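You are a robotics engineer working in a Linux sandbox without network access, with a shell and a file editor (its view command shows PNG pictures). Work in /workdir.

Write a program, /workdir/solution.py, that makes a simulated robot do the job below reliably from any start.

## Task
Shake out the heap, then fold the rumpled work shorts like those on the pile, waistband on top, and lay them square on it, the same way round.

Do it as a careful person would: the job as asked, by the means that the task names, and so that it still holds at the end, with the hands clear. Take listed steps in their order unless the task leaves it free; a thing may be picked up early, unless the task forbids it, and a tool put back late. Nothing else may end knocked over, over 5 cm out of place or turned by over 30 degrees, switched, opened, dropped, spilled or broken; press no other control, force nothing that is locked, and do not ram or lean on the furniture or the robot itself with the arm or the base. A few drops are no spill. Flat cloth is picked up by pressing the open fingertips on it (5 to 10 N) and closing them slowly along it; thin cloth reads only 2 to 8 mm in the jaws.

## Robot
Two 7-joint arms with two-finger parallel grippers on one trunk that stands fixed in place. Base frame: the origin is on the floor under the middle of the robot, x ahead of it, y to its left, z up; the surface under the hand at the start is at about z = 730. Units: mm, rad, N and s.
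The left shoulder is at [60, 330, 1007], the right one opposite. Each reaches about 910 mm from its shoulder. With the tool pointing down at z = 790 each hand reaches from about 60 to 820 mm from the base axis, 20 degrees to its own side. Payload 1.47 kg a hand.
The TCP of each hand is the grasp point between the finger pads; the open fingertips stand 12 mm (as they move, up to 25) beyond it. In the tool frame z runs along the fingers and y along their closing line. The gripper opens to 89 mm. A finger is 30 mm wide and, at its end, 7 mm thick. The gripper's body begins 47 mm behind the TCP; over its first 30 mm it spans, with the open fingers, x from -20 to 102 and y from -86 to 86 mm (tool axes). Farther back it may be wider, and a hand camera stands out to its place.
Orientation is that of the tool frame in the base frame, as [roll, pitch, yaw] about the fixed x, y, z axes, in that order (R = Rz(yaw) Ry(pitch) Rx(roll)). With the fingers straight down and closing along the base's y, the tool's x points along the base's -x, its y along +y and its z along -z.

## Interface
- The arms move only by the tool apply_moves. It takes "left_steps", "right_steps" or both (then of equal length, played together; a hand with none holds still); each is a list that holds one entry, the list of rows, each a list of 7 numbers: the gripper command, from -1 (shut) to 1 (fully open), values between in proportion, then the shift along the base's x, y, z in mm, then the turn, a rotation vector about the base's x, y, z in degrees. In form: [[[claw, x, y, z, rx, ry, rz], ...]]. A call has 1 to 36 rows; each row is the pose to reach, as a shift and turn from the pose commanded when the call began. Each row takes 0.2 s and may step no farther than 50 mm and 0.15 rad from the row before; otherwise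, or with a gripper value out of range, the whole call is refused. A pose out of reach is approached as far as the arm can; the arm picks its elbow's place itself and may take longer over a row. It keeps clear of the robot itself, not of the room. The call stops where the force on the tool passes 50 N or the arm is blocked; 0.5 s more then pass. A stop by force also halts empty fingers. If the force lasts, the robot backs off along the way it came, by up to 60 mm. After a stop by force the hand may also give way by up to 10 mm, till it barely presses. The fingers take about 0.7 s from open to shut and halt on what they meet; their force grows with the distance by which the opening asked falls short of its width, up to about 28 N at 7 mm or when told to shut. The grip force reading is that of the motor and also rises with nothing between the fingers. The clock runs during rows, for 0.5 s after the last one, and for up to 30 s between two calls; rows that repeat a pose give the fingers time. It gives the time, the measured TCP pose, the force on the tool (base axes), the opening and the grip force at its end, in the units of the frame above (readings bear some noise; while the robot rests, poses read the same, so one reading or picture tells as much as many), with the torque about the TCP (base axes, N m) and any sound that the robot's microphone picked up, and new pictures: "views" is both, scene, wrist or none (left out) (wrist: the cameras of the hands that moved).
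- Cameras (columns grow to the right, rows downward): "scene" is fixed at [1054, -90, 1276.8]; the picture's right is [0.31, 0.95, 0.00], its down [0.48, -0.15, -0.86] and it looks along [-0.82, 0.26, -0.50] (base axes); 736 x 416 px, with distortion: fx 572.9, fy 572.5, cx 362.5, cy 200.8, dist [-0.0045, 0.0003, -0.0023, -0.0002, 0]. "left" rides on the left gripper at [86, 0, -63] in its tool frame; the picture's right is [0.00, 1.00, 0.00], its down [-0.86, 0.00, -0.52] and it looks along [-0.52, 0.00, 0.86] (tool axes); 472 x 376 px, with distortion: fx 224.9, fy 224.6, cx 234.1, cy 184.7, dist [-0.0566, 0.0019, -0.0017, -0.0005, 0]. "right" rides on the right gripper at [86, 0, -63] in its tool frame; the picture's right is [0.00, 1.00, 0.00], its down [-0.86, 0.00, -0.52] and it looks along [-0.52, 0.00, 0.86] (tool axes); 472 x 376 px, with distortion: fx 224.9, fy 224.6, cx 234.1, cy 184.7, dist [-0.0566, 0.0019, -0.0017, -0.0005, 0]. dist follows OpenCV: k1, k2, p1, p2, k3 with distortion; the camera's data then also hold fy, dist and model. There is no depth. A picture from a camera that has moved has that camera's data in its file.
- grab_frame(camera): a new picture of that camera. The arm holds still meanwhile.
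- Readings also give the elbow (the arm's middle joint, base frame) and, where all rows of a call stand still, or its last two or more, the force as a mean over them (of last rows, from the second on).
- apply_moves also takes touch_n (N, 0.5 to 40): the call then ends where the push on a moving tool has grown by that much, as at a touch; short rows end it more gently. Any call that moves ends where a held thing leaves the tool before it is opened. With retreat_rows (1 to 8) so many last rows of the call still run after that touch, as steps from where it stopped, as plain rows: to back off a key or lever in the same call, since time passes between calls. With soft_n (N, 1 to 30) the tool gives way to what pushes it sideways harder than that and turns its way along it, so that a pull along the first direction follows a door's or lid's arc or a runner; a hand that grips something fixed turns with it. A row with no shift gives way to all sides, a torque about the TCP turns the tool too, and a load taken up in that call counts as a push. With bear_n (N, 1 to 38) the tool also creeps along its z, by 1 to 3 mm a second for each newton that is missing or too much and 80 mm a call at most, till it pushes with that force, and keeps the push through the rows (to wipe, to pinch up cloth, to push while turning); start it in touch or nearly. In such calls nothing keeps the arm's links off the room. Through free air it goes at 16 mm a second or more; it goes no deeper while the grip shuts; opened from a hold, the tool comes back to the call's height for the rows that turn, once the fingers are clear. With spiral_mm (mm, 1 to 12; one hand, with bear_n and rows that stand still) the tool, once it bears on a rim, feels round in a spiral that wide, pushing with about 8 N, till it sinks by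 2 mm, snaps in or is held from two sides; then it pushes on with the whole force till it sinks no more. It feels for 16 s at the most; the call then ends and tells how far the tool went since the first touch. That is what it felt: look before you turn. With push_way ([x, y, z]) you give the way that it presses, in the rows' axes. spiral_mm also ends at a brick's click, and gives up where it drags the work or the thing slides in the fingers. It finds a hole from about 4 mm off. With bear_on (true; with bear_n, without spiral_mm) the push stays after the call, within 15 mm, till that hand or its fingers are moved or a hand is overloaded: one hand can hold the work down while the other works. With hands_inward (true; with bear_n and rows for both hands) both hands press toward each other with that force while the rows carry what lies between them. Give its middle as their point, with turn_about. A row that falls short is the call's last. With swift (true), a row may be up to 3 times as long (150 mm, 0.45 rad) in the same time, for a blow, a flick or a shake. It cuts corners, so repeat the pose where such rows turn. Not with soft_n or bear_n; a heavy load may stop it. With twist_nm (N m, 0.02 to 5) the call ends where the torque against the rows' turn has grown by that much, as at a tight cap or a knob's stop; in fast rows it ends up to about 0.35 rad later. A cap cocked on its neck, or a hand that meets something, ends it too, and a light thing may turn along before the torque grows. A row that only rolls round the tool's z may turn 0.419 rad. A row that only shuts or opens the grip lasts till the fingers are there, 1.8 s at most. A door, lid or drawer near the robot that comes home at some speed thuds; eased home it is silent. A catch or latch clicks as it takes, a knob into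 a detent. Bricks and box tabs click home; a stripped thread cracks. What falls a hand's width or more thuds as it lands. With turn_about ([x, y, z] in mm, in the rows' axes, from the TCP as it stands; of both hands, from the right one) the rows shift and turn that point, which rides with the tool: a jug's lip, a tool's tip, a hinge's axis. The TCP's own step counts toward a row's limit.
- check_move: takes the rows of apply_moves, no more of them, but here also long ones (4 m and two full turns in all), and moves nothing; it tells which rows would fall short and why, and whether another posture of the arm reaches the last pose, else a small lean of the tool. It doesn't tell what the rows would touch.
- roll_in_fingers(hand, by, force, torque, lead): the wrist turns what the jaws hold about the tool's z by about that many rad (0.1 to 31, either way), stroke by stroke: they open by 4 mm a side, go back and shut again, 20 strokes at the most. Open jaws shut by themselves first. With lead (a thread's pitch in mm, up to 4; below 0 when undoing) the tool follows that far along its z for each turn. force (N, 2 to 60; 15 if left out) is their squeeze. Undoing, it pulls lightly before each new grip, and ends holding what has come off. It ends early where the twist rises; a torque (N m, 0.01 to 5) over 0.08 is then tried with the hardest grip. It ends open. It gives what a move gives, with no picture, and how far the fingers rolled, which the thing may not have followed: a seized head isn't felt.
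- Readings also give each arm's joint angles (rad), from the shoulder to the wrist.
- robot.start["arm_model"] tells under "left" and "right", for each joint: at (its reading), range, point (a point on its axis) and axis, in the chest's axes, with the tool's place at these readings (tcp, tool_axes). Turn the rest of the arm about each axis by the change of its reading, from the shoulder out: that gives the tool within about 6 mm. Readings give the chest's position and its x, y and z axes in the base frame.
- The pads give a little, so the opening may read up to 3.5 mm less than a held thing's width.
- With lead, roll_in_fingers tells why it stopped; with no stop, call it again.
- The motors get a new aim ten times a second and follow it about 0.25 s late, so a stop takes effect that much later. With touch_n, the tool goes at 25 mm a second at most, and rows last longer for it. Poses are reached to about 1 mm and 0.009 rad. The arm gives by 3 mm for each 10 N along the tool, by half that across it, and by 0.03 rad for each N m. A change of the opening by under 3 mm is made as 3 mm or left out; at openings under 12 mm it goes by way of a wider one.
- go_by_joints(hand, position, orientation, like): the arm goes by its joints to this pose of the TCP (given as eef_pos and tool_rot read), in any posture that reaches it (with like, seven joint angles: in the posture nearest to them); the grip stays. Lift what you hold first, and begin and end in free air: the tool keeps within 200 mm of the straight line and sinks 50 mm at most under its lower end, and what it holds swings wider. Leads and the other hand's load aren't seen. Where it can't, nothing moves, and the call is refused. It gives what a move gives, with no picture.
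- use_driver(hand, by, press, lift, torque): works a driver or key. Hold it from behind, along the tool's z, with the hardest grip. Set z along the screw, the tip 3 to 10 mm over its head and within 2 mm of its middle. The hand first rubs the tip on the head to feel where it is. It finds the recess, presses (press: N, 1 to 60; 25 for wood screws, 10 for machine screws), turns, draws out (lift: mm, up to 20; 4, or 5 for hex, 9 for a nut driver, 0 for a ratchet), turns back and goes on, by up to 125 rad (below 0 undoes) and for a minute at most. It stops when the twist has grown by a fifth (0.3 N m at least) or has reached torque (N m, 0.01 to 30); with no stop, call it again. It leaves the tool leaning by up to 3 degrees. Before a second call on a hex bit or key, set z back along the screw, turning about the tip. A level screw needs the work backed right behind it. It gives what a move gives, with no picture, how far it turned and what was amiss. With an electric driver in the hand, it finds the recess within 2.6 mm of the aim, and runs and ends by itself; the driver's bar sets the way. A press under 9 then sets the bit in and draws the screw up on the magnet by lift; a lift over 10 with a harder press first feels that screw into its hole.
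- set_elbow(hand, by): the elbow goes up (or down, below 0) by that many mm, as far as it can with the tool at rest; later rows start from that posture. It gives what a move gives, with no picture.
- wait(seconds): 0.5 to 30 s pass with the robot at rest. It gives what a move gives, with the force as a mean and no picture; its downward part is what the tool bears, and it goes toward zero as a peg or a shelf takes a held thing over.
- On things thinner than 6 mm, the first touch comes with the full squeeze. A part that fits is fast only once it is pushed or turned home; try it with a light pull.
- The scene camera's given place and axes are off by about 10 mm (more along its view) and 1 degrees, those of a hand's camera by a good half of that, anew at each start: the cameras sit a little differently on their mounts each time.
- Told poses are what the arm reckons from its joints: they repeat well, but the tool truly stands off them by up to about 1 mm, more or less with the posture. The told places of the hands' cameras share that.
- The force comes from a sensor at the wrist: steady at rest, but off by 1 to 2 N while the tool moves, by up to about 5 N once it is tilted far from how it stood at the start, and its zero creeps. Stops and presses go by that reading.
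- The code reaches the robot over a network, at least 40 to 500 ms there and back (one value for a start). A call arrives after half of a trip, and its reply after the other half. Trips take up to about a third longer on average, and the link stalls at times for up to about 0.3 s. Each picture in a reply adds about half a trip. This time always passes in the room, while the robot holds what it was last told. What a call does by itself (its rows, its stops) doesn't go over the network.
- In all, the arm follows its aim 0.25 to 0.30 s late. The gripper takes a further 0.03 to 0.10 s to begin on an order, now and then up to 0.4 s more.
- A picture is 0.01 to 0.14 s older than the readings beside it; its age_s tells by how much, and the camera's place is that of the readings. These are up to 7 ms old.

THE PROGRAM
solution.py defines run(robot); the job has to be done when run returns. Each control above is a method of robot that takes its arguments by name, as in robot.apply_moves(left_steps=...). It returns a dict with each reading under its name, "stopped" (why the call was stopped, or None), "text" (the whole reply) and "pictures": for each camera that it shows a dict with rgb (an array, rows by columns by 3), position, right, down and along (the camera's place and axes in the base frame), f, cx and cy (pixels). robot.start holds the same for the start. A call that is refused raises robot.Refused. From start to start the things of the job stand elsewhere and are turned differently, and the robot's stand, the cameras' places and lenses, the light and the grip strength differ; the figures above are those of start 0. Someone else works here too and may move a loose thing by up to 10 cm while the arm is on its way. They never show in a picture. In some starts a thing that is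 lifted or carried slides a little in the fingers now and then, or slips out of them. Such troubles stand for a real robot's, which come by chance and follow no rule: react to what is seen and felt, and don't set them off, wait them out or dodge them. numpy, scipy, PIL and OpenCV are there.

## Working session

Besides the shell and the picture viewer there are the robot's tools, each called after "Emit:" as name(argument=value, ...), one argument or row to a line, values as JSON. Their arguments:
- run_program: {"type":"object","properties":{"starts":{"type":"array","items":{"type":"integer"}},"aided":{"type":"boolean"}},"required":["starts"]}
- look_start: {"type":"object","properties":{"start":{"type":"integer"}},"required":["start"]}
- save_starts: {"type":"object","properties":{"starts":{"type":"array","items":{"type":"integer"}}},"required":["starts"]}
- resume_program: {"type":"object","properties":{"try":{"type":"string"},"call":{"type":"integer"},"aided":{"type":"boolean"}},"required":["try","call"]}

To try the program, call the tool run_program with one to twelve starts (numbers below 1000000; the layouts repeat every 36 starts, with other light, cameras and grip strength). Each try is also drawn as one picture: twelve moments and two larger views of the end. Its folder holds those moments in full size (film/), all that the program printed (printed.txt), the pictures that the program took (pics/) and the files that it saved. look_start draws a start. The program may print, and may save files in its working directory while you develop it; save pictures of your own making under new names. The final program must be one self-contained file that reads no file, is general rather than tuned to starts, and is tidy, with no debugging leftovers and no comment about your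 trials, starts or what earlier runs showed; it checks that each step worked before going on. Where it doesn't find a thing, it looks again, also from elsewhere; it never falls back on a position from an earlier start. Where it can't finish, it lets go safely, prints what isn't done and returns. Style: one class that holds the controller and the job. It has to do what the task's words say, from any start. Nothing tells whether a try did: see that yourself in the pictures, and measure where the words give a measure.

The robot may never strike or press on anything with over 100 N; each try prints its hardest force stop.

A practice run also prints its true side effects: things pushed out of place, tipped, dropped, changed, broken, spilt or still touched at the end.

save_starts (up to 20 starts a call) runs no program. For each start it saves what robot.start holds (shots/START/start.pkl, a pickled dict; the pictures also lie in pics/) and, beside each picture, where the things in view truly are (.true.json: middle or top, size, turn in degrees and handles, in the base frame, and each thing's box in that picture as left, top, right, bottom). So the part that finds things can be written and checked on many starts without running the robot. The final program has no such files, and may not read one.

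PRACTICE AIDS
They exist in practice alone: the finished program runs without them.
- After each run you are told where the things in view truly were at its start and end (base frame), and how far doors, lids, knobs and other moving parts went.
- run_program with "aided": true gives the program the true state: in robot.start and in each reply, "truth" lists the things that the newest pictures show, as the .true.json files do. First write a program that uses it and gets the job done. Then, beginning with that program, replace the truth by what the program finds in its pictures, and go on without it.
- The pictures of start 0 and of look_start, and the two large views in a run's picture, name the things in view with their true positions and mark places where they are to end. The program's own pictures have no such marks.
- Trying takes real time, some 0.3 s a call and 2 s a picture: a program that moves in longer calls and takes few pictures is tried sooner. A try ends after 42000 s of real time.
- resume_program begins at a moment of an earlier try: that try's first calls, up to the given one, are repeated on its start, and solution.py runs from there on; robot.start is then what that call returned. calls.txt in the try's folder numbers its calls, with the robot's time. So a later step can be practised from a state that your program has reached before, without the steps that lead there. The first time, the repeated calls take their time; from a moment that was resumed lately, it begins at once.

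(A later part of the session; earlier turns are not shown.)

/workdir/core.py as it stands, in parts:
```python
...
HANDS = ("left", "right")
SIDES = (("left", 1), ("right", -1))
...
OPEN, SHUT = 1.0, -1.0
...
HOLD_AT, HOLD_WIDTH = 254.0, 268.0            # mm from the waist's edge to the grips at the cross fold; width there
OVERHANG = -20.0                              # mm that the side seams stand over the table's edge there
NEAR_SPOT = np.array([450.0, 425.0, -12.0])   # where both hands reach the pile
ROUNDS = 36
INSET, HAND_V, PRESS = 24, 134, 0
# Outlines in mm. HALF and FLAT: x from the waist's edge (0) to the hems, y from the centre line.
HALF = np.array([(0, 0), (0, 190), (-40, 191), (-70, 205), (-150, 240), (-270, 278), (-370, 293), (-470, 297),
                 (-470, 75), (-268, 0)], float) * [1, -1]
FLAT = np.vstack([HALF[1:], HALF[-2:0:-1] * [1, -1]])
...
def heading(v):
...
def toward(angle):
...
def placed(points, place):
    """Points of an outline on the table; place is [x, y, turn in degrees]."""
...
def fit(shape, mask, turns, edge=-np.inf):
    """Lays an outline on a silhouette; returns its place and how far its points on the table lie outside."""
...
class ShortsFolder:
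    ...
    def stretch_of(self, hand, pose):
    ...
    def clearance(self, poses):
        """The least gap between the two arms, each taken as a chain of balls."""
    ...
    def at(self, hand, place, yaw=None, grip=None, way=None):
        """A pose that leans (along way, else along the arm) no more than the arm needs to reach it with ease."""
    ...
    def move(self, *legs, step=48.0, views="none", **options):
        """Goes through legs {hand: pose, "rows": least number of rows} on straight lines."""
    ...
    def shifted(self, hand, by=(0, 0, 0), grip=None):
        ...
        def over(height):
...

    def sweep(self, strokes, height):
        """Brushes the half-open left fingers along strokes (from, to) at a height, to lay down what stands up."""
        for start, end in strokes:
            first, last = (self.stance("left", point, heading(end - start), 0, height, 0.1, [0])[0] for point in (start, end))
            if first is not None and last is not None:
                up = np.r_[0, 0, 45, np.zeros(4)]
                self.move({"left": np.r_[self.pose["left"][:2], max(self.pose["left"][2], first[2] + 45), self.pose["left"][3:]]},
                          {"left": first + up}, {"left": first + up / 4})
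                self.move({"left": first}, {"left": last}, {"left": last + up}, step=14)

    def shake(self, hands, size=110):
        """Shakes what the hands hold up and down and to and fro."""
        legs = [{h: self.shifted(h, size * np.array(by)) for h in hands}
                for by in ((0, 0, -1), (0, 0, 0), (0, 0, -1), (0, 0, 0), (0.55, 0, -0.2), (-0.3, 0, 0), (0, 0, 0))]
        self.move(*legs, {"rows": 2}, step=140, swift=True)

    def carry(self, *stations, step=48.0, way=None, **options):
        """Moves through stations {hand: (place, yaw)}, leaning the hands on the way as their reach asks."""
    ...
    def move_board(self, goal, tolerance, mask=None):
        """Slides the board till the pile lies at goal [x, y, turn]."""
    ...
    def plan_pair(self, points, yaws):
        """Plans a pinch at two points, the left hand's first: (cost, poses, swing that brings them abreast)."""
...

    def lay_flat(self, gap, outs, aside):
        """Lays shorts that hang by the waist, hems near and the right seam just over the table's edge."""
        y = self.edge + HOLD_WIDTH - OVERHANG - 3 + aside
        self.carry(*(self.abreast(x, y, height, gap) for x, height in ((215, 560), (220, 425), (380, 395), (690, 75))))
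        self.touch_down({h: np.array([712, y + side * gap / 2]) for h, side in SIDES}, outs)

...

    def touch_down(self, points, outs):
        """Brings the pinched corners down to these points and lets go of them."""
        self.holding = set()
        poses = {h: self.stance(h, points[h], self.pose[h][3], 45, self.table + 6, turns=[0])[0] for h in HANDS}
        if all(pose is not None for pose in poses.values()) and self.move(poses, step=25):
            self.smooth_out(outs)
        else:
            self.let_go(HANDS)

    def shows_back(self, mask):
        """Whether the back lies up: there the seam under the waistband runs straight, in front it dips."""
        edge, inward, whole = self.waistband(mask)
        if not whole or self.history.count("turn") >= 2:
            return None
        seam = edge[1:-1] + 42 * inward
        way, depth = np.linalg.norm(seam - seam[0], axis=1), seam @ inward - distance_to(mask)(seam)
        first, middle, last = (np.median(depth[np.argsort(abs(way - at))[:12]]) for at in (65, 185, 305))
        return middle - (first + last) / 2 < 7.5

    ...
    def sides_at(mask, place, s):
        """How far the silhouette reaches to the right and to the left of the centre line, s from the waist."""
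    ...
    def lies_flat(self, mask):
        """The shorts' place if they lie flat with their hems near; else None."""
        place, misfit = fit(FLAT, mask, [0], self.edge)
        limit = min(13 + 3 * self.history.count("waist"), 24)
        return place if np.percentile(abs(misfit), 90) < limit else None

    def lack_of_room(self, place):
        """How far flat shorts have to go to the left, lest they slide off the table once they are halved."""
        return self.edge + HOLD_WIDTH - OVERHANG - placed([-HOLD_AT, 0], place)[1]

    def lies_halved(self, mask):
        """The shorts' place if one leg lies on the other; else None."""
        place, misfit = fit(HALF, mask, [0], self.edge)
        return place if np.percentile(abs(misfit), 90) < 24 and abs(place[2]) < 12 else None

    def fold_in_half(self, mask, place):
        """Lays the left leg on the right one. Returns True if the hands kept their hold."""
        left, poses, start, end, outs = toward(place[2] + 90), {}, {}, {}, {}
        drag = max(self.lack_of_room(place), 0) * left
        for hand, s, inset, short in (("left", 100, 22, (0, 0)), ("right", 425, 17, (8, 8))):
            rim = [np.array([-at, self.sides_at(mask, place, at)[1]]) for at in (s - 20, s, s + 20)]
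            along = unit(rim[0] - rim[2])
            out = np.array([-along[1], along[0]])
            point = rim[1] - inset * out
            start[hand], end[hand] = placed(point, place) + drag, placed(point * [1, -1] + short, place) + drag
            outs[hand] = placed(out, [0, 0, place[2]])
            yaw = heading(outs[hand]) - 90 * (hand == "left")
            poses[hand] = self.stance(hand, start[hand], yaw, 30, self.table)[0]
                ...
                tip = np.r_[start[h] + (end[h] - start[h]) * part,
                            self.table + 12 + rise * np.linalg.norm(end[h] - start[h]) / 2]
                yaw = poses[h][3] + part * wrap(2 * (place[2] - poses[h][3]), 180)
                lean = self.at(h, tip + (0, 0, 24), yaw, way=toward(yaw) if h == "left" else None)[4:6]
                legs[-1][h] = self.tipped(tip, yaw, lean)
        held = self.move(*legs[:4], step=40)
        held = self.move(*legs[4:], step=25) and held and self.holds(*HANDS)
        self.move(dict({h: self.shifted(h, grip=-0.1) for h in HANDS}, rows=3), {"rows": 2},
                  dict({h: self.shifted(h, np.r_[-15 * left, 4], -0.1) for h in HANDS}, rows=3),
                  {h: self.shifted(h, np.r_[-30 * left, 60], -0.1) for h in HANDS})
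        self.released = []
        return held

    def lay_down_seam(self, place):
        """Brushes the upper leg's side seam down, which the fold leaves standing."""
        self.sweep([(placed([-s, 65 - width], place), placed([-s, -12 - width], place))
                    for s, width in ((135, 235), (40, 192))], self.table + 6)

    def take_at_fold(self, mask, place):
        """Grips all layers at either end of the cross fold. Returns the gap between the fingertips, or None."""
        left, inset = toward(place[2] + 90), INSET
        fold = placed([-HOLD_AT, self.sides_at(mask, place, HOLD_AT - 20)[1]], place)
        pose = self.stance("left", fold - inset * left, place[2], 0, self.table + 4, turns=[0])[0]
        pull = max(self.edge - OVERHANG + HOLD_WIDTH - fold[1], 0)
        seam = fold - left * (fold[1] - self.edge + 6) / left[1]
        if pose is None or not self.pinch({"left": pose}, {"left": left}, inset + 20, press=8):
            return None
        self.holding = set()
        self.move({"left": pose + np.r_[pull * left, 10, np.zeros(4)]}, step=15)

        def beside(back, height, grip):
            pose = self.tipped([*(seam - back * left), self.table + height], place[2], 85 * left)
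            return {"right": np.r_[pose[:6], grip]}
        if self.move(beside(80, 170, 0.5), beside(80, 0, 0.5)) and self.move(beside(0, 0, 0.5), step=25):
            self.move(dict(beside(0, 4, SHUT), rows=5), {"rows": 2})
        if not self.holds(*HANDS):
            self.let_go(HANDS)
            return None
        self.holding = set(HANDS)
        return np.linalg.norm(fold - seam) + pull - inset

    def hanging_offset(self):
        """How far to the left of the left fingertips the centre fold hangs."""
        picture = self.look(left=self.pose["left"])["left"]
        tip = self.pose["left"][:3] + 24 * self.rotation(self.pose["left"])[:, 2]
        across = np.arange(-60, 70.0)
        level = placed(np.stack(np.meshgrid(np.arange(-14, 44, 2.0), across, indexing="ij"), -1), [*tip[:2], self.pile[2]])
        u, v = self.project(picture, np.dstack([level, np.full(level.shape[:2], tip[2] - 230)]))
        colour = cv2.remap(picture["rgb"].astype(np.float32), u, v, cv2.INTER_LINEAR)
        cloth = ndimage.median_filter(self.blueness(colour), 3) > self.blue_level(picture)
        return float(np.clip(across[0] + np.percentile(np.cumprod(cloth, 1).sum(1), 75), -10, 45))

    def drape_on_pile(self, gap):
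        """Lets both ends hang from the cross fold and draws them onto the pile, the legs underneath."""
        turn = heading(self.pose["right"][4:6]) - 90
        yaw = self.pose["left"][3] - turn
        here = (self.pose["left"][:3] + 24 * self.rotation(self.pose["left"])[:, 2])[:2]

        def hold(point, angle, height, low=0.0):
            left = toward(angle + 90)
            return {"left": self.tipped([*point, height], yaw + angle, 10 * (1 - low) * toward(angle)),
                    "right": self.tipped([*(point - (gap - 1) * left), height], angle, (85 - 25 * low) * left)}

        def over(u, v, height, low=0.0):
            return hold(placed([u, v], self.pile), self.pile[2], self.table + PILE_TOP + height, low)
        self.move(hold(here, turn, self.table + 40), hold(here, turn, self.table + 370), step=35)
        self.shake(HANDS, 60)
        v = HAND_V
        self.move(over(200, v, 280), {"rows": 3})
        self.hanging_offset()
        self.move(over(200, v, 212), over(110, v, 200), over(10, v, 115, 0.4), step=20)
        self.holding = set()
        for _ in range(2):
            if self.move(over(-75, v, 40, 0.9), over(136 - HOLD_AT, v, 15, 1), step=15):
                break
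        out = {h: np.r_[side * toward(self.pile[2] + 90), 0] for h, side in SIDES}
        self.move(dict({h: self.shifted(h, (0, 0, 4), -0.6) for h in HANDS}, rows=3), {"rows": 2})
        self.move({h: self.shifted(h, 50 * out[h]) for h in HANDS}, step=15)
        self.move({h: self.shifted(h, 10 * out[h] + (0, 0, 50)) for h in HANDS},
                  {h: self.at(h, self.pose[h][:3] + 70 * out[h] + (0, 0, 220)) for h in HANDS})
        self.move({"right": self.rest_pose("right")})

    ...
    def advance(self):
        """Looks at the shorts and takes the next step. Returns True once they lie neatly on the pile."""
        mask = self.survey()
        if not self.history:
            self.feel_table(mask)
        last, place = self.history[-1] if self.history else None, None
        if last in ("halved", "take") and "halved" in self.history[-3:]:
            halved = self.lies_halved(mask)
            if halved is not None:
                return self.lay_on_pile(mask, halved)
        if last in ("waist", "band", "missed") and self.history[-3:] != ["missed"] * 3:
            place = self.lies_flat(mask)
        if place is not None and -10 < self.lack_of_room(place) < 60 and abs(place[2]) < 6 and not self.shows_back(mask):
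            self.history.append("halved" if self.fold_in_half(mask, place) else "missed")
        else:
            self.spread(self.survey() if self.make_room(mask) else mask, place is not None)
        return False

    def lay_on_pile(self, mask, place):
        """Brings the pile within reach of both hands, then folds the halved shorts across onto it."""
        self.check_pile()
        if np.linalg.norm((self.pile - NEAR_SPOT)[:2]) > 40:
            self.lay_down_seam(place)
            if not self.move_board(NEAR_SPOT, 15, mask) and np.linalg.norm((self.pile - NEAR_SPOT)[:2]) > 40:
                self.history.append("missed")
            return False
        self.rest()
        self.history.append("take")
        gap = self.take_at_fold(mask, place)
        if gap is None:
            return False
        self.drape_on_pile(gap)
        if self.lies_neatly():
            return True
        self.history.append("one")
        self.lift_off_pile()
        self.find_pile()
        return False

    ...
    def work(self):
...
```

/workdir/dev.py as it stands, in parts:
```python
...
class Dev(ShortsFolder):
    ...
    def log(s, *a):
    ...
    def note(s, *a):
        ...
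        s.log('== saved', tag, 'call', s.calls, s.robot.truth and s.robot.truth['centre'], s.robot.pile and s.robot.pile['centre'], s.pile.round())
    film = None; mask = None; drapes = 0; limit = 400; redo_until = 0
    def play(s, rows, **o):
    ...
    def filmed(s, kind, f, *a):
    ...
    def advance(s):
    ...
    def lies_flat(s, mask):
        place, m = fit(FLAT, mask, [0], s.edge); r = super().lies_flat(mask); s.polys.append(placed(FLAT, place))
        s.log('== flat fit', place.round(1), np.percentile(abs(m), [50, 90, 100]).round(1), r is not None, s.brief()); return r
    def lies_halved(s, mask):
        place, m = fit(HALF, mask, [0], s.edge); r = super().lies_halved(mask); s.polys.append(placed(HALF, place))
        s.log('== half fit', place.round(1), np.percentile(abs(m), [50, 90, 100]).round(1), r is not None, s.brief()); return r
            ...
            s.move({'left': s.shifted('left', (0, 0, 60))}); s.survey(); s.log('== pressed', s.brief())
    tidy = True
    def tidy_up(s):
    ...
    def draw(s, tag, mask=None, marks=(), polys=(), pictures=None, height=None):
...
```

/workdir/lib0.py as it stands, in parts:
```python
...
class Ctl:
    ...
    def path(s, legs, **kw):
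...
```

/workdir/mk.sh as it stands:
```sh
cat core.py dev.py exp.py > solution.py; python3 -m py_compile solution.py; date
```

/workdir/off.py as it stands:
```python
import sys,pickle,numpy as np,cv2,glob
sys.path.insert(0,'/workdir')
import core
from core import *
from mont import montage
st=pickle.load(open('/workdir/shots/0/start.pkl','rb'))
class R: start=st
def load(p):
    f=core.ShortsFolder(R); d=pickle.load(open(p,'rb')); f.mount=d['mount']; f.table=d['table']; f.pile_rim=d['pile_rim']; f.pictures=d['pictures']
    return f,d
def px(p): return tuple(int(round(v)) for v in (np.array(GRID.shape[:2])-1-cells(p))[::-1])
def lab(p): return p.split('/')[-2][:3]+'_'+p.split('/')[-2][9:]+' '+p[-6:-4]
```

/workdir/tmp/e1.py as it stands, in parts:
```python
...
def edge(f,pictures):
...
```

```bash
cd /workdir; python3 fin.py 021 'final*' && cp tmp/a.png tmp/b.png; python3 mont.py tmp/a.png 4 0.8 runs/021_*/side_1.png; grep -h '^== final' runs/021_*/log.txt | cut -c1-330; for d in runs/021_*; do grep -A14 '^== take' $d/log.txt | grep -E 'r\[' | grep -oE ' w[0-9.]+/[0-9]+ ' | tail -2 | tr '\n' ' '; echo $d; done
```

```text
== final beyond [22. 26. -0. -3.] waist [-17. -21.] top 42.0 corners [[-140, -145, 9], [21, -184, -7], [121, 137, 7], [-138, 132, 13]] own [[16, -135, 1], [20, -181, -19], [124, -59, 6], [103, -11, 29]] neck [122, 129, 2]
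== final beyond [18. 31. 19. 20.] waist [-17. -17.] top 42.0 corners [[-135, -136, -1], [22, -179, -1], [154, 113, 3], [-129, 149, 13]] own [[11, -178, -9], [27, -121, 5], [109, 6, 35], [126, -41, 8]] neck [155, 107, 11]
== final beyond [18. -5. 11. 25.] waist [-21. -17.] top 49.0 corners [[-144, -107, 21], [134, -36, 6], [144, 134, 3], [-125, 163, 11]] own [[25, -87, 21], [22, -110, 1], [107, 19, 41], [134, -36, 6]] neck [144, 129, 11]
== final beyond [21. -2. -1. 22.] waist [-13. -13.] top 37.0 corners [[-118, -127, 1], [133, -39, 8], [125, 149, 10], [-151, 154, 10]] own [[17, -125, 4], [35, -89, 5], [111, -6, 22], [129, -38, 14]] neck [128, 136, 7]
== final beyond [24.  3. 27. 18.] waist [-38. -20.] top 41.0 corners [[-142, -129, 9], [134, -49, 9], [162, 99, 7], [-146, 140, 19]] own [[34, -110, 19], [15, -117, 3], [103, 13, 31], [126, -39, 1]] neck [161, 94, 16]
== final beyond [19. -4. 20. 27.] waist [-28. -28.] top 49.0 corners [[-142, -107, 11], [51, -126, 9], [155, 95, 9], [-144, 156, 12]] own [[59, -113, 9], [30, -114, 2], [103, 9, 39], [106, -39, 2]] neck [155, 95, 9]
== final beyond [19. -5. 13. 28.] waist [-27. -23.] top 49.0 corners [[-134, -104, 6], [67, -124, 2], [147, 120, 4], [-134, 164, 10]] own [[59, -113, 2], [22, -103, 5], [100, 21, 38], [108, -29, 5]] neck [148, 114, 13]
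runs/021_start0
runs/021_start10
 w2.9/28   w5.0/20  runs/021_start15
runs/021_start16
runs/021_start17
 w3.1/21   w4.3/20  runs/021_start18
 w3.3/28   w7.3/11  runs/021_start19
 w12.5/21   w8.0/18  runs/021_start20
 w2.4/23   w6.4/8  runs/021_start23
 w2.4/27   w5.9/19  runs/021_start25
runs/021_start8
 w3.1/5   w3.9/28  runs/021_start9
```

View /workdir/tmp/b.png

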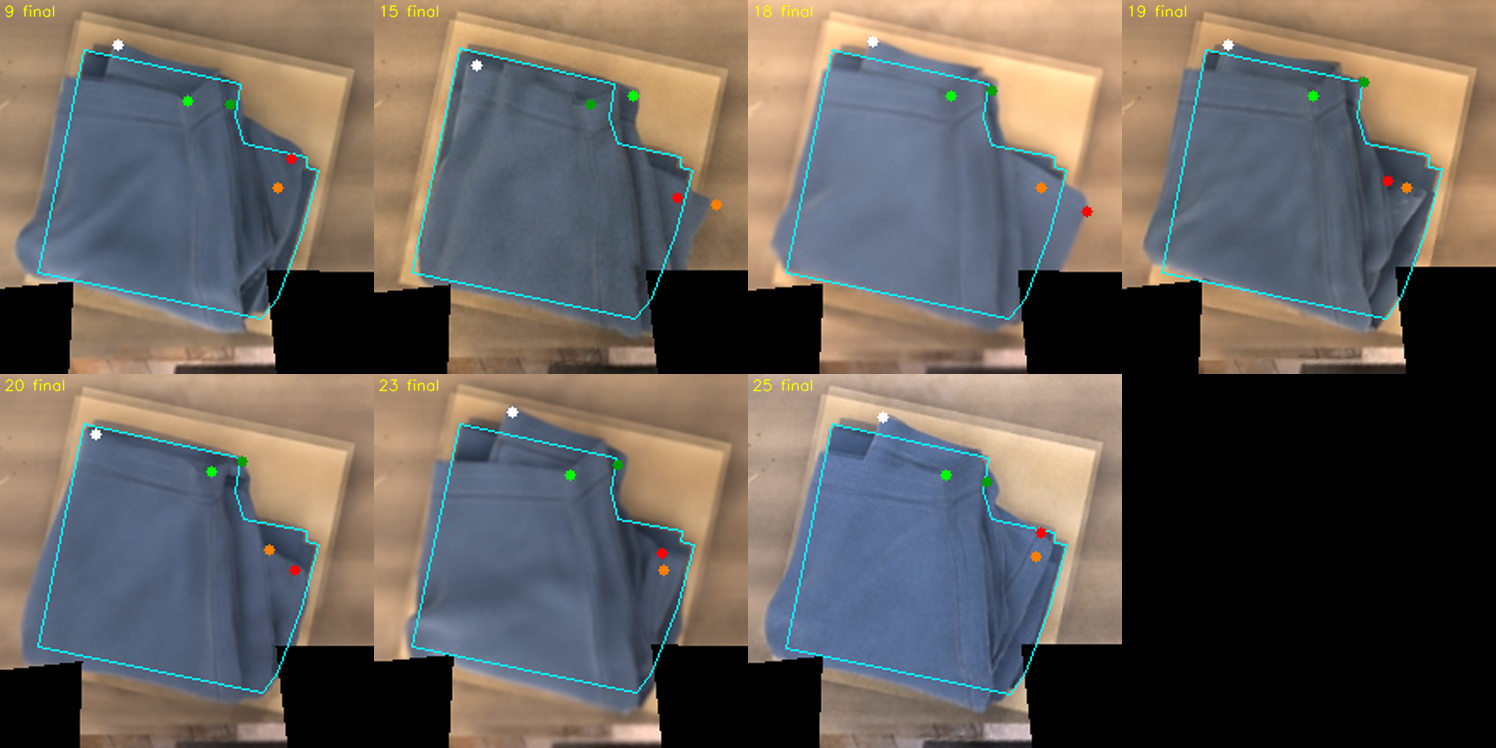

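View /workdir/tmp/a.png

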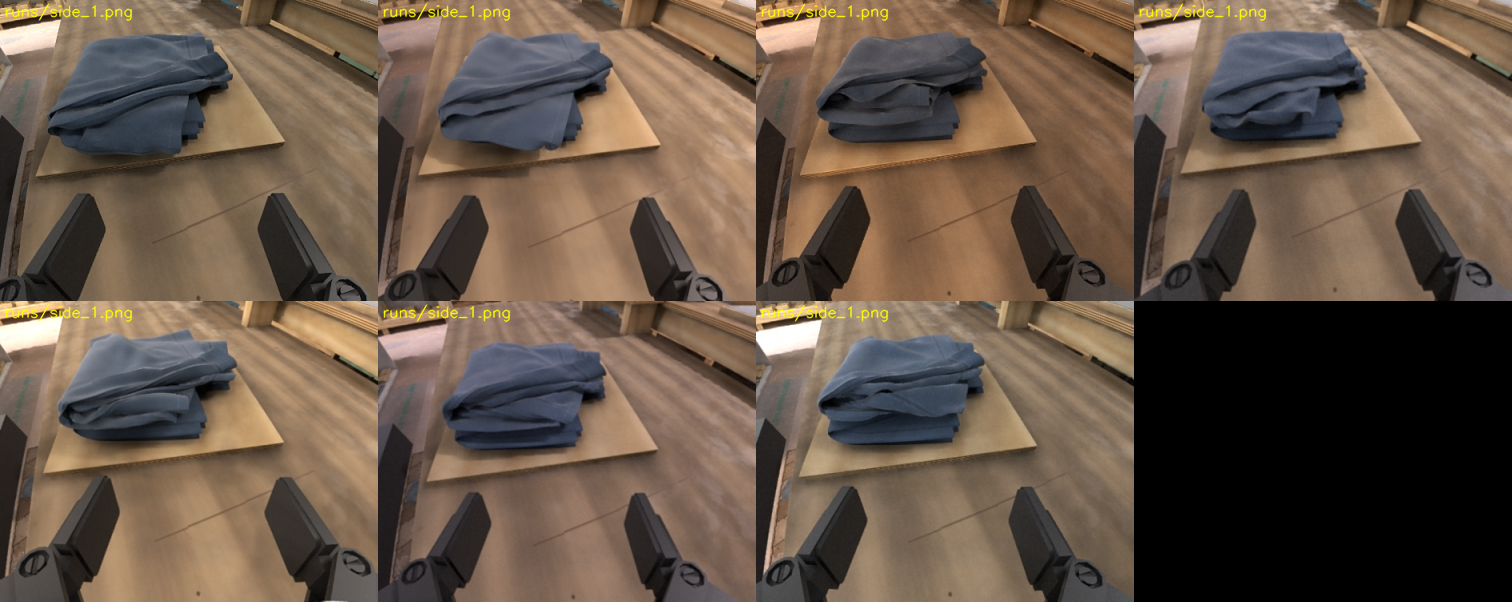

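```bash
cd /workdir && python3 tmp/half.py 021 take; for s in 20 19 23; do grep -B1 -A9 '^== take' runs/021_start$s/log.txt | cut -c1-200; done; grep -n "inset" runs/019_start2/solution.py runs/020_*/solution.py | grep -i -E "fold|take" | head; for d in runs/019_* runs/020_*; do echo $d $(grep -A14 '^== take' $d/log.txt | grep -oE ' w[0-9.]+/[0-9]+ ' | tr '\n' ' ') ; done
```

```text
#281 go_by {'hand': 'left'} t755.3 r2 l[480, 480, 1100] F[1.1, -0.4, -0.1] w89.0/0 e338 q[-0.0, 0.0, -0.3]
== take [[457, 87, 758, 11, 0, 0, -1]]
#282 apply  t758.5 r3 l[452, 107, 858] F[0.3, -0.2, -0.1] w43.2/0 e303 q[0.5, -0.1, 0.8]
#283 apply  t759.5 r3 l[452, 108, 772] F[0.8, -0.4, 0.5] w43.2/0 e297 q[0.4, -0.2, 0.9]
#284 apply {'bear_n': 8} t760.8 r9 l[452, 108, 763] F[0.8, -1.1, 1.4] w43.5/1 e296 q[0.4, -0.3, 0.9]
#285 apply {'bear_n': 8} t762.9 r18 l[457, 87, 762] F[-0.3, 1.4, 8.4] w12.5/22 e288 q[0.4, -0.3, 0.9]
#286 apply  t763.9 r7 l[456, 86, 783] F[0.9, -1.0, -0.4] w12.2/20 e292 q[0.4, -0.2, 0.9]
#287 apply  t765.3 r12 l[447, 135, 766] F[1.1, -2.2, 1.5] w12.2/21 e304 q[0.4, -0.2, 0.8]
#288 apply  t769.2 r36 r[508, -187, 725] F[0.2, -2.4, -0.1] w65.6/0 e-403 q[0.1, 1.1, -1.2]
#289 apply  t770.7 r14 r[492, -109, 725] F[-0.1, -2.5, 0.2] w65.6/0 e-374 q[0.2, 1.2, -1.2]
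#290 apply  t783.5 r154 r[492, -109, 731] F[-0.7, -3.5, 4.5] w8.3/18 e-374 q[0.2, 1.2, -1.2]
#103 go_by {'hand': 'left'} t274.1 r3 l[480, 480, 1100] F[0.0, -0.2, 0.2] w88.8/0 e350 q[-0.4, -0.0, -0.3]
== take [[472, 105, 760, 3, 0, 0, -1]]
#104 apply  t277.1 r3 l[471, 126, 860] F[-0.1, 0.0, 0.6] w43.6/0 e293 q[0.1, -0.0, 0.5]
#105 apply  t278.3 r4 l[471, 127, 775] F[-0.3, 0.3, 0.6] w43.6/0 e274 q[0.1, -0.0, 0.5]
#106 apply {'bear_n': 8} t279.6 r17 l[471, 126, 765] F[-0.1, 0.3, 0.5] w43.6/0 e271 q[0.1, -0.0, 0.5]
#107 apply {'bear_n': 8} t281.7 r26 l[473, 105, 763] F[-0.9, 2.0, 6.0] w8.2/27 e262 q[0.1, -0.0, 0.6]
#108 apply  t282.7 r11 l[471, 105, 783] F[-0.3, 0.5, -0.1] w7.3/24 e268 q[0.1, -0.0, 0.6]
#109 apply  t284.0 r15 l[469, 137, 767] F[-0.1, -1.8, 1.4] w7.6/25 e274 q[0.0, -0.0, 0.5]
#110 apply  t287.7 r50 r[484, -188, 727] F[0.4, 0.7, -0.1] w66.7/0 e-395 q[0.0, 1.3, -1.3]
#111 apply  t289.3 r23 r[478, -109, 728] F[0.1, 0.2, -0.2] w66.7/0 e-365 q[0.1, 1.4, -1.3]
#112 apply  t301.8 r329 r[479, -110, 731] F[0.6, -2.0, 0.7] w7.9/13 e-364 q[0.1, 1.4, -1.3]
#141 go_by {'hand': 'left'} t341.6 r2 l[480, 480, 1100] F[-0.4, 0.0, -0.7] w88.4/0 e336 q[-0.0, -0.0, -0.3]
== take [[475, 116, 759, 1, 0, 0, -1]]
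#142 apply  t344.5 r4 l[474, 137, 860] F[-0.4, 0.4, -0.6] w44.0/0 e307 q[0.4, -0.1, 0.5]
#143 apply  t345.7 r9 l[474, 137, 773] F[-0.4, 0.0, -0.3] w44.0/0 e303 q[0.4, -0.2, 0.6]
#144 apply {'bear_n': 8} t346.9 r18 l[474, 137, 764] F[-0.5, -0.5, 0.3] w44.0/0 e301 q[0.3, -0.2, 0.6]
#145 apply {'bear_n': 8} t348.9 r42 l[476, 117, 763] F[-1.0, 3.0, 8.1] w3.6/23 e293 q[0.3, -0.2, 0.7]
#146 apply  t349.7 r14 l[474, 116, 783] F[-0.2, 0.4, -1.4] w2.8/23 e296 q[0.4, -0.2, 0.6]
#147 apply  t350.7 r19 l[473, 136, 766] F[-0.7, -1.7, 0.8] w2.8/23 e302 q[0.4, -0.2, 0.6]
#148 apply  t354.3 r60 r[480, -187, 736] F[-0.1, -1.0, -0.2] w68.4/0 e-382 q[-0.0, 1.3, -1.4]
#149 apply  t356.6 r37 r[477, -107, 735] F[-0.3, -1.1, -0.3] w68.4/0 e-352 q[0.1, 1.5, -1.4]
#150 apply  t369.0 r238 r[478, -108, 739] F[-0.2, -1.2, -0.3] w6.4/7 e-352 q[0.1, 1.5, -1.4]
runs/019_start2/solution.py:863:        pose = self.stance("left", fold - inset * left, place[2], 0, turns=[0])[0]
runs/019_start2/solution.py:880:        return np.linalg.norm(fold - seam) + pull - inset, inset
runs/020_start10/solution.py:863:        pose = self.stance("left", fold - inset * left, place[2], 0, turns=[0])[0]
runs/020_start10/solution.py:880:        return np.linalg.norm(fold - seam) + pull - inset, inset
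runs/020_start2/solution.py:863:        pose = self.stance("left", fold - inset * left, place[2], 0, turns=[0])[0]
runs/020_start2/solution.py:880:        return np.linalg.norm(fold - seam) + pull - inset, inset
runs/019_start0
runs/019_start1
runs/019_start10
runs/019_start11
runs/019_start2
runs/019_start3
runs/019_start4
runs/019_start5
runs/019_start6
runs/019_start7
runs/019_start8
runs/019_start9
runs/020_start10
runs/020_start2
```

View /workdir/tmp/a.png

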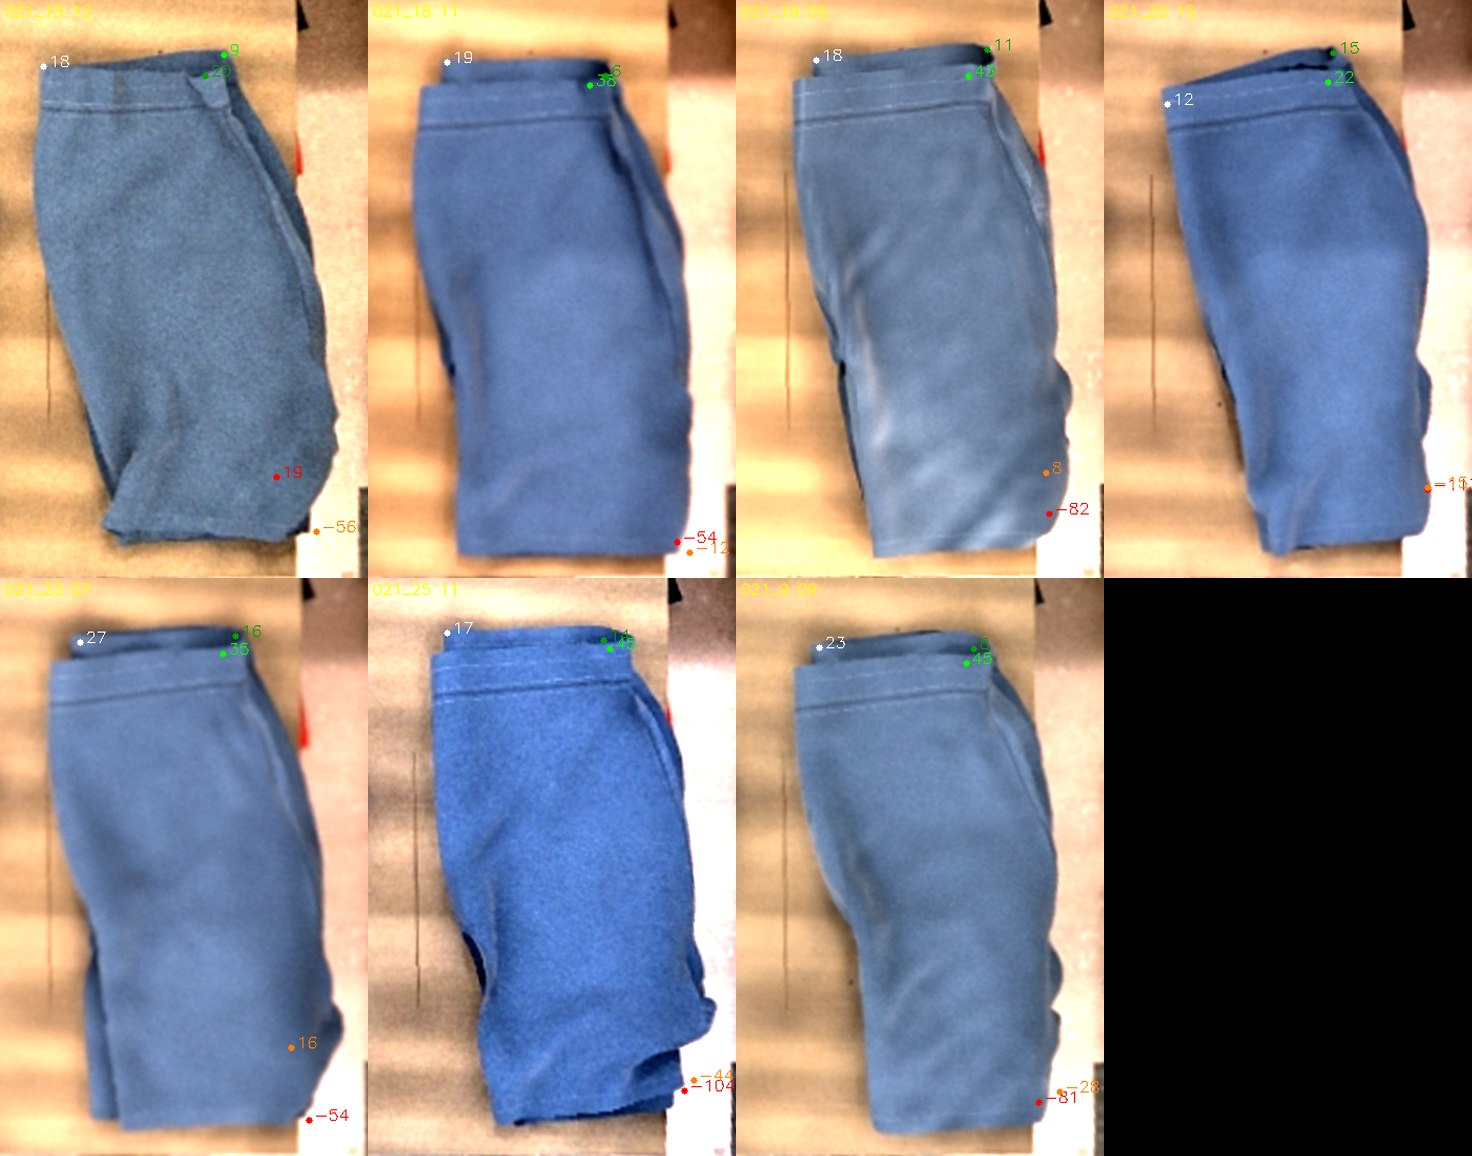

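```bash
cd /workdir && python3 - <<'E'
s=open('core.py').read()
def rep(a,b,n=1):
    global s
    assert s.count(a)==n,(a,s.count(a)); s=s.replace(a,b)
rep("OVERHANG = -20.0                               # mm that the side seams stand over the table's edge there\n",
    "OVERHANG = 24.0                               # mm that the side seams must stand over the table's edge there\n"
    "LAY_OVERHANG, SLANT = 20.0, -6.0              # the spread shorts lie aslant, with their side seam along that edge\n")
rep("INSET, HAND_V, PRESS = 24, 134, 0","INSET, HAND_V, END_U, WIPE, TURNS = 24, 142, -110, 15, 2")
a=s.index("    def sweep("); b=s.index("    def shake(")
s=s[:a]+s[b:]
a=s.index("    def lay_flat("); b=s.index("    def touch_down(")
s=s[:a]+'''    def astride(self, x, y, height, turn, gap, yaws):
        """A station with the line between the hands turned, and the hands with it."""
        return {h: ([*((x, y) + side * gap / 2 * toward(90 + turn)), self.table + height],
                    np.clip(yaws[h] + turn, -135, 135)) for h, side in SIDES}

    def lay_by_waist(self, stations, gap, outs):
        """Draws shorts that hang by the waist through stations (x, y, height, turn) and lets go at the last."""
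        yaws = {h: self.pose[h][3] for h in HANDS}
        *way, end = (self.astride(*station, gap, yaws) for station in stations)
        self.carry(*way)
        self.touch_down({h: np.array(place[:2]) for h, (place, _) in end.items()},
                        {h: toward(heading(out) + stations[-1][3]) for h, out in outs.items()})

    def lay_flat(self, gap, outs, aside):
        """Lays the shorts with their hems near and their right seam just over the table's edge."""
        y = self.edge + HOLD_WIDTH - LAY_OVERHANG - 5 + aside
        self.lay_by_waist([(x, y + (x - 483) * np.tan(np.radians(SLANT)), height, SLANT)
                           for x, height in ((215, 560), (220, 425), (380, 395), (690, 75), (712, 0))], gap, outs)

    def lay_sideways(self, gap, outs):
        """Lays the shorts with their waistband along the table's edge, so that the hands can change ends."""
        self.lay_by_waist([(500, 270, 570, 40), (455, 305, 520, 75), (455, 305, 425, 78), (480, 185, 395, 82),
                           (510, 55, 75, 88), (515, 35, 0, 88)], gap, outs)

'''+s[b:]
rep('self.history.count("turn") >= 2','self.history.count("turn") >= TURNS')
a=s.index("    def lack_of_room("); b=s.index("    def lies_halved(")
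s=s[:a]+'''    def overhangs(self, place):
        """How far the right seam stands over the table's edge, at the cross fold and at the hem."""
        return self.edge - placed([(-HOLD_AT, -HOLD_WIDTH), (-470, -297)], place)[:, 1]

    def lack_of_room(self, place):
        """How far flat shorts have to go to the left, lest they slide off the table once they are halved."""
        return max(self.overhangs(place) - (30, 42))

'''+s[b:]
rep("place, misfit = fit(FLAT, mask, [0], self.edge)","place, misfit = fit(FLAT, mask, [SLANT], self.edge)")
rep("place, misfit = fit(HALF, mask, [0], self.edge)","place, misfit = fit(HALF, mask, [SLANT], self.edge)")
rep("< 24 and abs(place[2]) < 12 else None","< 24 and abs(place[2] - SLANT) < 14 else None")
rep('("right", 425, 17, (8, 8))','("right", 425, 17, (4, 26))')
rep('''dict({h: self.shifted(h, np.r_[-15 * left, 4], -0.1) for h in HANDS}, rows=3),
                  {h: self.shifted(h, np.r_[-30 * left, 60], -0.1) for h in HANDS})''',
'''dict({h: self.shifted(h, np.r_[-wipe * left, 4], -0.1) for h, wipe in zip(HANDS, (WIPE, 15))}, rows=3),
                  {h: self.shifted(h, np.r_[-(wipe + 15) * left, 60], -0.1) for h, wipe in zip(HANDS, (WIPE, 15))})''')
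a=s.index("    def lay_down_seam("); b=s.index("    def take_at_fold(")
s=s[:a]+s[b:]
rep("            self.lay_down_seam(place)\n","")
rep("        pull = max(self.edge - OVERHANG + HOLD_WIDTH - fold[1], 0)\n",
"""        right = placed([-HOLD_AT, self.sides_at(mask, place, HOLD_AT)[0]], place)
        pull = self.edge - OVERHANG - min(right[1], fold[1] - HOLD_WIDTH + 10)
""")
rep('''self.move({"left": pose + np.r_[pull * left, 10, np.zeros(4)]}, step=15)''',
    '''self.move({"left": pose + np.r_[0, 0, 6, np.zeros(4)]}, {"left": pose + np.r_[pull * left, 6, np.zeros(4)]}, step=12)''')
rep('''self.move(dict(beside(0, 4, SHUT), rows=5), {"rows": 2})''','''self.move(beside(0, 2, -0.4), beside(0, 4, SHUT), {"rows": 1})''')
a=s.index("    def hanging_offset("); b=s.index("    def drape_on_pile(")
s=s[:a]+s[b:]
rep("        self.hanging_offset()\n","")
rep("over(136 - HOLD_AT, v, 15, 1)","over(END_U, v, 15, 1)")
rep("""        if place is not None and -10 < self.lack_of_room(place) < 60 and abs(place[2]) < 6 and not self.shows_back(mask):
""","""        if place is not None and -55 < self.lack_of_room(place) < 40 and abs(place[2] - SLANT) < 6 \\
                and not (last == "band" and self.shows_back(mask)):
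""")
open('core.py','w').write(s)
s=open('dev.py').read()
a=s.index("    def hanging_offset("); b=s.index("    def shows_back(")
s=s[:a]+s[b:]
a=s.index("    def lay_down_seam("); b=s.index("    tidy = True")
s=s[:a]+'''    def move_board(s, goal, *a):
        if goal is NEAR_SPOT: s.draw('halved', s.mask, [], s.polys, pictures=s.seen)
        return super().move_board(goal, *a)
    def take_at_fold(s, mask, place):
        s.log('== sides', s.sides_at(mask, place, HOLD_AT), 'overhangs', s.overhangs(place).round())
        g = s.filmed('both', super().take_at_fold, mask, place); s.log('== took', g, s.reading['left_width'], s.reading['right_width']); return g
'''+s[b:]
rep("fit(FLAT, mask, [0], s.edge)","fit(FLAT, mask, [SLANT], s.edge)"); rep("fit(HALF, mask, [0], s.edge)","fit(HALF, mask, [SLANT], s.edge)")
rep("s.log('== flat fit', place.round(1),","s.log('== flat fit', place.round(1).tolist(), s.overhangs(place).round(),")
rep("limit = 400","limit = 330")
open('dev.py','w').write(s)
E
cat > exp.py <<'E'

STARTS = [0, 16, 9, 17, 19, 23, 8, 10, 18, 15, 24, 27]
def run(robot):
    global INSET, HAND_V, END_U, WIPE, TURNS, HOLD_AT, LAY_OVERHANG, SLANT
    n = STARTS.index(int(os.getcwd().split('start')[-1]))
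    TURNS = 2 * (n % 2 == 0)
    LAY_OVERHANG, SLANT = ((20, -6), (6, -3))[n // 2 % 2]
    HOLD_AT, INSET, HAND_V, END_U = ((254, 26, 142, -110), (268, 34, 136, -118))[(n // 4 + n) % 2]
    WIPE = 42 if n % 3 == 0 else 15
    s = Dev(robot)
    s.log('== variant', TURNS, LAY_OVERHANG, SLANT, HOLD_AT, INSET, WIPE)
    s.work()
    print(' '.join(s.history), '| real', round(time.time()-s.robot.t0))
E
cat > tmp/side.py <<'E'
import sys; sys.path.insert(0,'/workdir')
from off import *
f=core.ShortsFolder(R); f.edge=-78; f.pile=np.array([500.,700,0]); gap=325
yaws={'left':-45,'right':45}
for a in [(500, 270, 570, 40), (455, 305, 520, 75), (455, 305, 425, 78), (480, 185, 395, 82),(510, 55, 75, 88), (515, 35, 20, 88),(215,193,560,-6),(220,193,425,-6),(690,143,75,-6)]:
    p={h:f.at(h,*v) for h,v in f.astride(*a,gap,yaws).items()}; print(a,round(f.clearance(p)),[(p[h].round().astype(int).tolist(),round(f.stretch_of(h,p[h]))) for h in HANDS])
for t in (80,88,96):
    e={h:(515,35)+side*gap/2*toward(90+t) for h,side in SIDES}
    r=f.plan_pair([e['right'],e['left']],[45+t,-45+t]); print(t,r[0],r[2], r[1] and round(f.clearance(r[1])), r[1] and [p.round() for p in r[1].values()])
E
python3 tmp/side.py; sh mk.sh; timeout 500 python3 tmp/dry.py 023_start24 023_start18 2>&1 | tail -20
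```

```text
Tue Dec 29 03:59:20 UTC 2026
['one', 'one', 'one', 'tips', 'tips', 'waist', 'halved', 'take'] 162 359
Not done: the shorts could not be folded neatly
['one', 'one', 'one', 'tips', 'tips', 'waist', 'halved', 'take', 'one', 'tips', 'tips'] 207 449
Not done: the shorts could not be folded neatly
['one', 'one', 'one', 'tips', 'tips', 'waist', 'missed', 'one', 'tips', 'tips', 'tips'] 158 321
Not done: the shorts could not be folded neatly
['one', 'tips', 'tips', 'turn', 'waist', 'halved', 'waist', 'tips', 'tips', 'tips', 'one', 'missed'] 174 353Traceback (most recent call last):
  File "<stdin>", line 5, in <module>
  File "<stdin>", line 4, in rep
AssertionError: ("OVERHANG = -20.0                               # mm that the side seams stand over the table's edge there\n", 0)
Traceback (most recent call last):
  File "/workdir/tmp/side.py", line 6, in <module>
    p={h:f.at(h,*v) for h,v in f.astride(*a,gap,yaws).items()}; print(a,round(f.clearance(p)),[(p[h].round().astype(int).tolist(),round(f.stretch_of(h,p[h]))) for h in HANDS])
                               ^^^^^^^^^
AttributeError: 'ShortsFolder' object has no attribute 'astride'
```

```bash
cd /workdir && cat > ed.py <<'E'
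class Ed:
    def __init__(e, name): e.name = name; e.s = open(name).read()
    def rep(e, a, b, n=1):
        if e.s.count(a) != n: print('MISMATCH', e.s.count(a), a[:90]); return
        e.s = e.s.replace(a, b)
    def cut(e, start, end, new=''):
        a = e.s.index(start); b = e.s.index(end, a+1); e.s = e.s[:a]+new+e.s[b:]
    def save(e): open(e.name, 'w').write(e.s)
E
python3 - <<'E'
from ed import Ed
e=Ed('core.py'); rep=e.rep
e.cut("OVERHANG = -20.0","NEAR_SPOT =",
    "OVERHANG = 24.0                               # mm that the side seams must stand over the table's edge there\n"
    "LAY_OVERHANG, SLANT = 20.0, -6.0              # the spread shorts lie aslant, with their side seam along that edge\n")
rep("INSET, HAND_V, PRESS = 24, 134, 0","INSET, HAND_V, END_U, WIPE, TURNS = 24, 142, -110, 15, 2")
e.cut("    def sweep(","    def shake(")
e.cut("    def lay_flat(","    def touch_down(",'''    def astride(self, x, y, height, turn, gap, yaws):
        """A station with the line between the hands turned, and the hands with it."""
        return {h: ([*((x, y) + side * gap / 2 * toward(90 + turn)), self.table + height],
                    np.clip(yaws[h] + turn, -135, 135)) for h, side in SIDES}

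    def lay_by_waist(self, stations, gap, outs):
        """Draws shorts that hang by the waist through stations (x, y, height, turn) and lets go at the last."""
        yaws = {h: self.pose[h][3] for h in HANDS}
        *way, end = (self.astride(*station, gap, yaws) for station in stations)
        self.carry(*way)
        self.touch_down({h: np.array(place[:2]) for h, (place, _) in end.items()},
                        {h: toward(heading(out) + stations[-1][3]) for h, out in outs.items()})

    def lay_flat(self, gap, outs, aside):
        """Lays the shorts with their hems near and their right seam just over the table's edge."""
        y = self.edge + HOLD_WIDTH - LAY_OVERHANG - 5 + aside
        self.lay_by_waist([(x, y + (x - 483) * np.tan(np.radians(SLANT)), height, SLANT)
                           for x, height in ((215, 560), (220, 425), (380, 395), (690, 75), (712, 0))], gap, outs)

    def lay_sideways(self, gap, outs):
        """Lays the shorts with their waistband along the table's edge, so that the hands can change ends."""
        self.lay_by_waist([(500, 270, 570, 40), (455, 305, 520, 75), (455, 305, 425, 78), (480, 185, 395, 82),
                           (510, 55, 75, 88), (515, 35, 0, 88)], gap, outs)

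''')
rep('self.history.count("turn") >= 2','self.history.count("turn") >= TURNS')
e.cut("    def lack_of_room(","    def lies_halved(",'''    def overhangs(self, place):
        """How far the right seam stands over the table's edge, at the cross fold and at the hem."""
        return self.edge - placed([(-HOLD_AT, -HOLD_WIDTH), (-470, -297)], place)[:, 1]

    def lack_of_room(self, place):
        """How far flat shorts have to go to the left, lest they slide off the table once they are halved."""
        return max(self.overhangs(place) - (30, 42))

''')
rep("place, misfit = fit(FLAT, mask, [0], self.edge)","place, misfit = fit(FLAT, mask, [SLANT], self.edge)")
rep("place, misfit = fit(HALF, mask, [0], self.edge)","place, misfit = fit(HALF, mask, [SLANT], self.edge)")
rep("< 24 and abs(place[2]) < 12 else None","< 24 and abs(place[2] - SLANT) < 14 else None")
rep('("right", 425, 17, (8, 8))','("right", 425, 17, (4, 26))')
rep('''dict({h: self.shifted(h, np.r_[-15 * left, 4], -0.1) for h in HANDS}, rows=3),
                  {h: self.shifted(h, np.r_[-30 * left, 60], -0.1) for h in HANDS})''',
'''dict({h: self.shifted(h, np.r_[-wipe * left, 4], -0.1) for h, wipe in zip(HANDS, (WIPE, 15))}, rows=3),
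                  {h: self.shifted(h, np.r_[-(wipe + 15) * left, 60], -0.1) for h, wipe in zip(HANDS, (WIPE, 15))})''')
e.cut("    def lay_down_seam(","    def take_at_fold(")
rep("            self.lay_down_seam(place)\n","")
rep("        pull = max(self.edge - OVERHANG + HOLD_WIDTH - fold[1], 0)\n",
"""        right = placed([-HOLD_AT, self.sides_at(mask, place, HOLD_AT)[0]], place)
        pull = self.edge - OVERHANG - min(right[1], fold[1] - HOLD_WIDTH + 10)
""")
rep('''self.move({"left": pose + np.r_[pull * left, 10, np.zeros(4)]}, step=15)''',
    '''self.move({"left": pose + np.r_[0, 0, 6, np.zeros(4)]}, {"left": pose + np.r_[pull * left, 6, np.zeros(4)]}, step=12)''')
rep('''self.move(dict(beside(0, 4, SHUT), rows=5), {"rows": 2})''','''self.move(beside(0, 2, -0.4), beside(0, 4, SHUT), {"rows": 1})''')
e.cut("    def hanging_offset(","    def drape_on_pile(")
rep("        self.hanging_offset()\n","")
rep("over(136 - HOLD_AT, v, 15, 1)","over(END_U, v, 15, 1)")
rep("""        if place is not None and -10 < self.lack_of_room(place) < 60 and abs(place[2]) < 6 and not self.shows_back(mask):
""","""        if place is not None and -55 < self.lack_of_room(place) < 40 and abs(place[2] - SLANT) < 6 \\
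                and not (last == "band" and self.shows_back(mask)):
""")
e.save()
e=Ed('dev.py'); rep=e.rep
e.cut("    def hanging_offset(","    def shows_back(")
e.cut("    def lay_down_seam(","    tidy = True",'''    def move_board(s, goal, *a):
        if goal is NEAR_SPOT: s.draw('halved', s.mask, [], s.polys, pictures=s.seen)
        return super().move_board(goal, *a)
    def take_at_fold(s, mask, place):
        s.log('== sides', s.sides_at(mask, place, HOLD_AT), 'overhangs', s.overhangs(place).round())
        g = s.filmed('both', super().take_at_fold, mask, place); s.log('== took', g, s.reading['left_width'], s.reading['right_width']); return g
''')
rep("fit(FLAT, mask, [0], s.edge)","fit(FLAT, mask, [SLANT], s.edge)"); rep("fit(HALF, mask, [0], s.edge)","fit(HALF, mask, [SLANT], s.edge)")
rep("s.log('== flat fit', place.round(1),","s.log('== flat fit', place.round(1).tolist(), s.overhangs(place).round(),")
rep("limit = 400","limit = 330")
e.save()
E
python3 tmp/side.py; sh mk.sh; timeout 500 python3 tmp/dry.py 023_start0 023_start18 2>&1 | tail -20
```

```text
(500, 270, 570, 40) 132 [([396, 394, 1300, -5, 0, 0, 1], 602), ([604, 146, 1300, 85, 41, 36, 1], 609)]
(455, 305, 520, 75) 87 [([298, 347, 1250, 30, 0, 0, 1], 516), ([612, 263, 1250, 120, 46, 50, 1], 613)]
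(455, 305, 425, 78) 84 [([296, 339, 1155, 33, 0, 0, 1], 426), ([614, 271, 1155, 123, 38, 41, 1], 613)]
(480, 185, 395, 82) 81 [([319, 208, 1125, 37, 0, 0, 1], 421), ([641, 162, 1125, 127, 29, 25, 1], 611)]
(510, 55, 75, 88) 84 [([348, 61, 805, 43, 0, 0, 1], 321), ([672, 49, 805, 133, 7, 4, 1], 612)]
(515, 35, 20, 88) 82 [([353, 41, 750, 43, 0, 0, 1], 335), ([677, 29, 750, 133, 5, 3, 1], 613)]
(215, 193, 560, -6) 108 [([232, 355, 1290, -51, 0, 0, 1], 539), ([198, 31, 1290, 39, 0, 0, 1], 615)]
(220, 193, 425, -6) 108 [([237, 355, 1155, -51, 0, 0, 1], 408), ([203, 31, 1155, 39, 0, 0, 1], 504)]
(690, 143, 75, -6) 108 [([707, 305, 805, -51, 0, 0, 1], 573), ([673, -19, 805, 39, 0, 0, 1], 613)]
80 52.271510968830626 100.0 20 [array([675.,   7., 754., -55.,   0.,  -0.,  -1.]), array([355.,  63., 754.,  35.,   0.,   0.,  -1.])]
88 47.48887323774648 92.0 50 [array([677.,  29., 754., -47.,   0.,  -0.,  -1.]), array([353.,  41., 754.,  43.,   0.,   0.,  -1.])]
96 42.79310260170713 84.0 81 [array([677.,  52., 754., -39.,   0.,  -0.,  -1.]), array([353.,  18., 754.,  51.,   0.,   0.,  -1.])]
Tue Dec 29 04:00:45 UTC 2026
['one', 'tips', 'tips', 'turn', 'waist', 'halved', 'take'] 143 312
Not done: the shorts could not be folded neatly
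['one', 'tips', 'tips', 'turn', 'waist', 'halved', 'take', 'one', 'tips', 'tips', 'tips'] 207 446
['one', 'tips', 'tips', 'missed', 'turn', 'missed', 'waist', 'halved', 'take'] 142 298
Not done: the shorts could not be folded neatly
['one', 'tips', 'tips', 'turn', 'waist', 'halved', 'waist', 'tips', 'tips', 'tips', 'one', 'missed'] 175 363
```

```bash
cd /workdir && sed -i 's/(510, 55, 75, 88), (515, 35, 0, 88)/(510, 55, 75, 92), (515, 35, 0, 93)/' core.py && sh mk.sh && python3 -c "import solution"
```

```text
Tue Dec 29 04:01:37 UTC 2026
```

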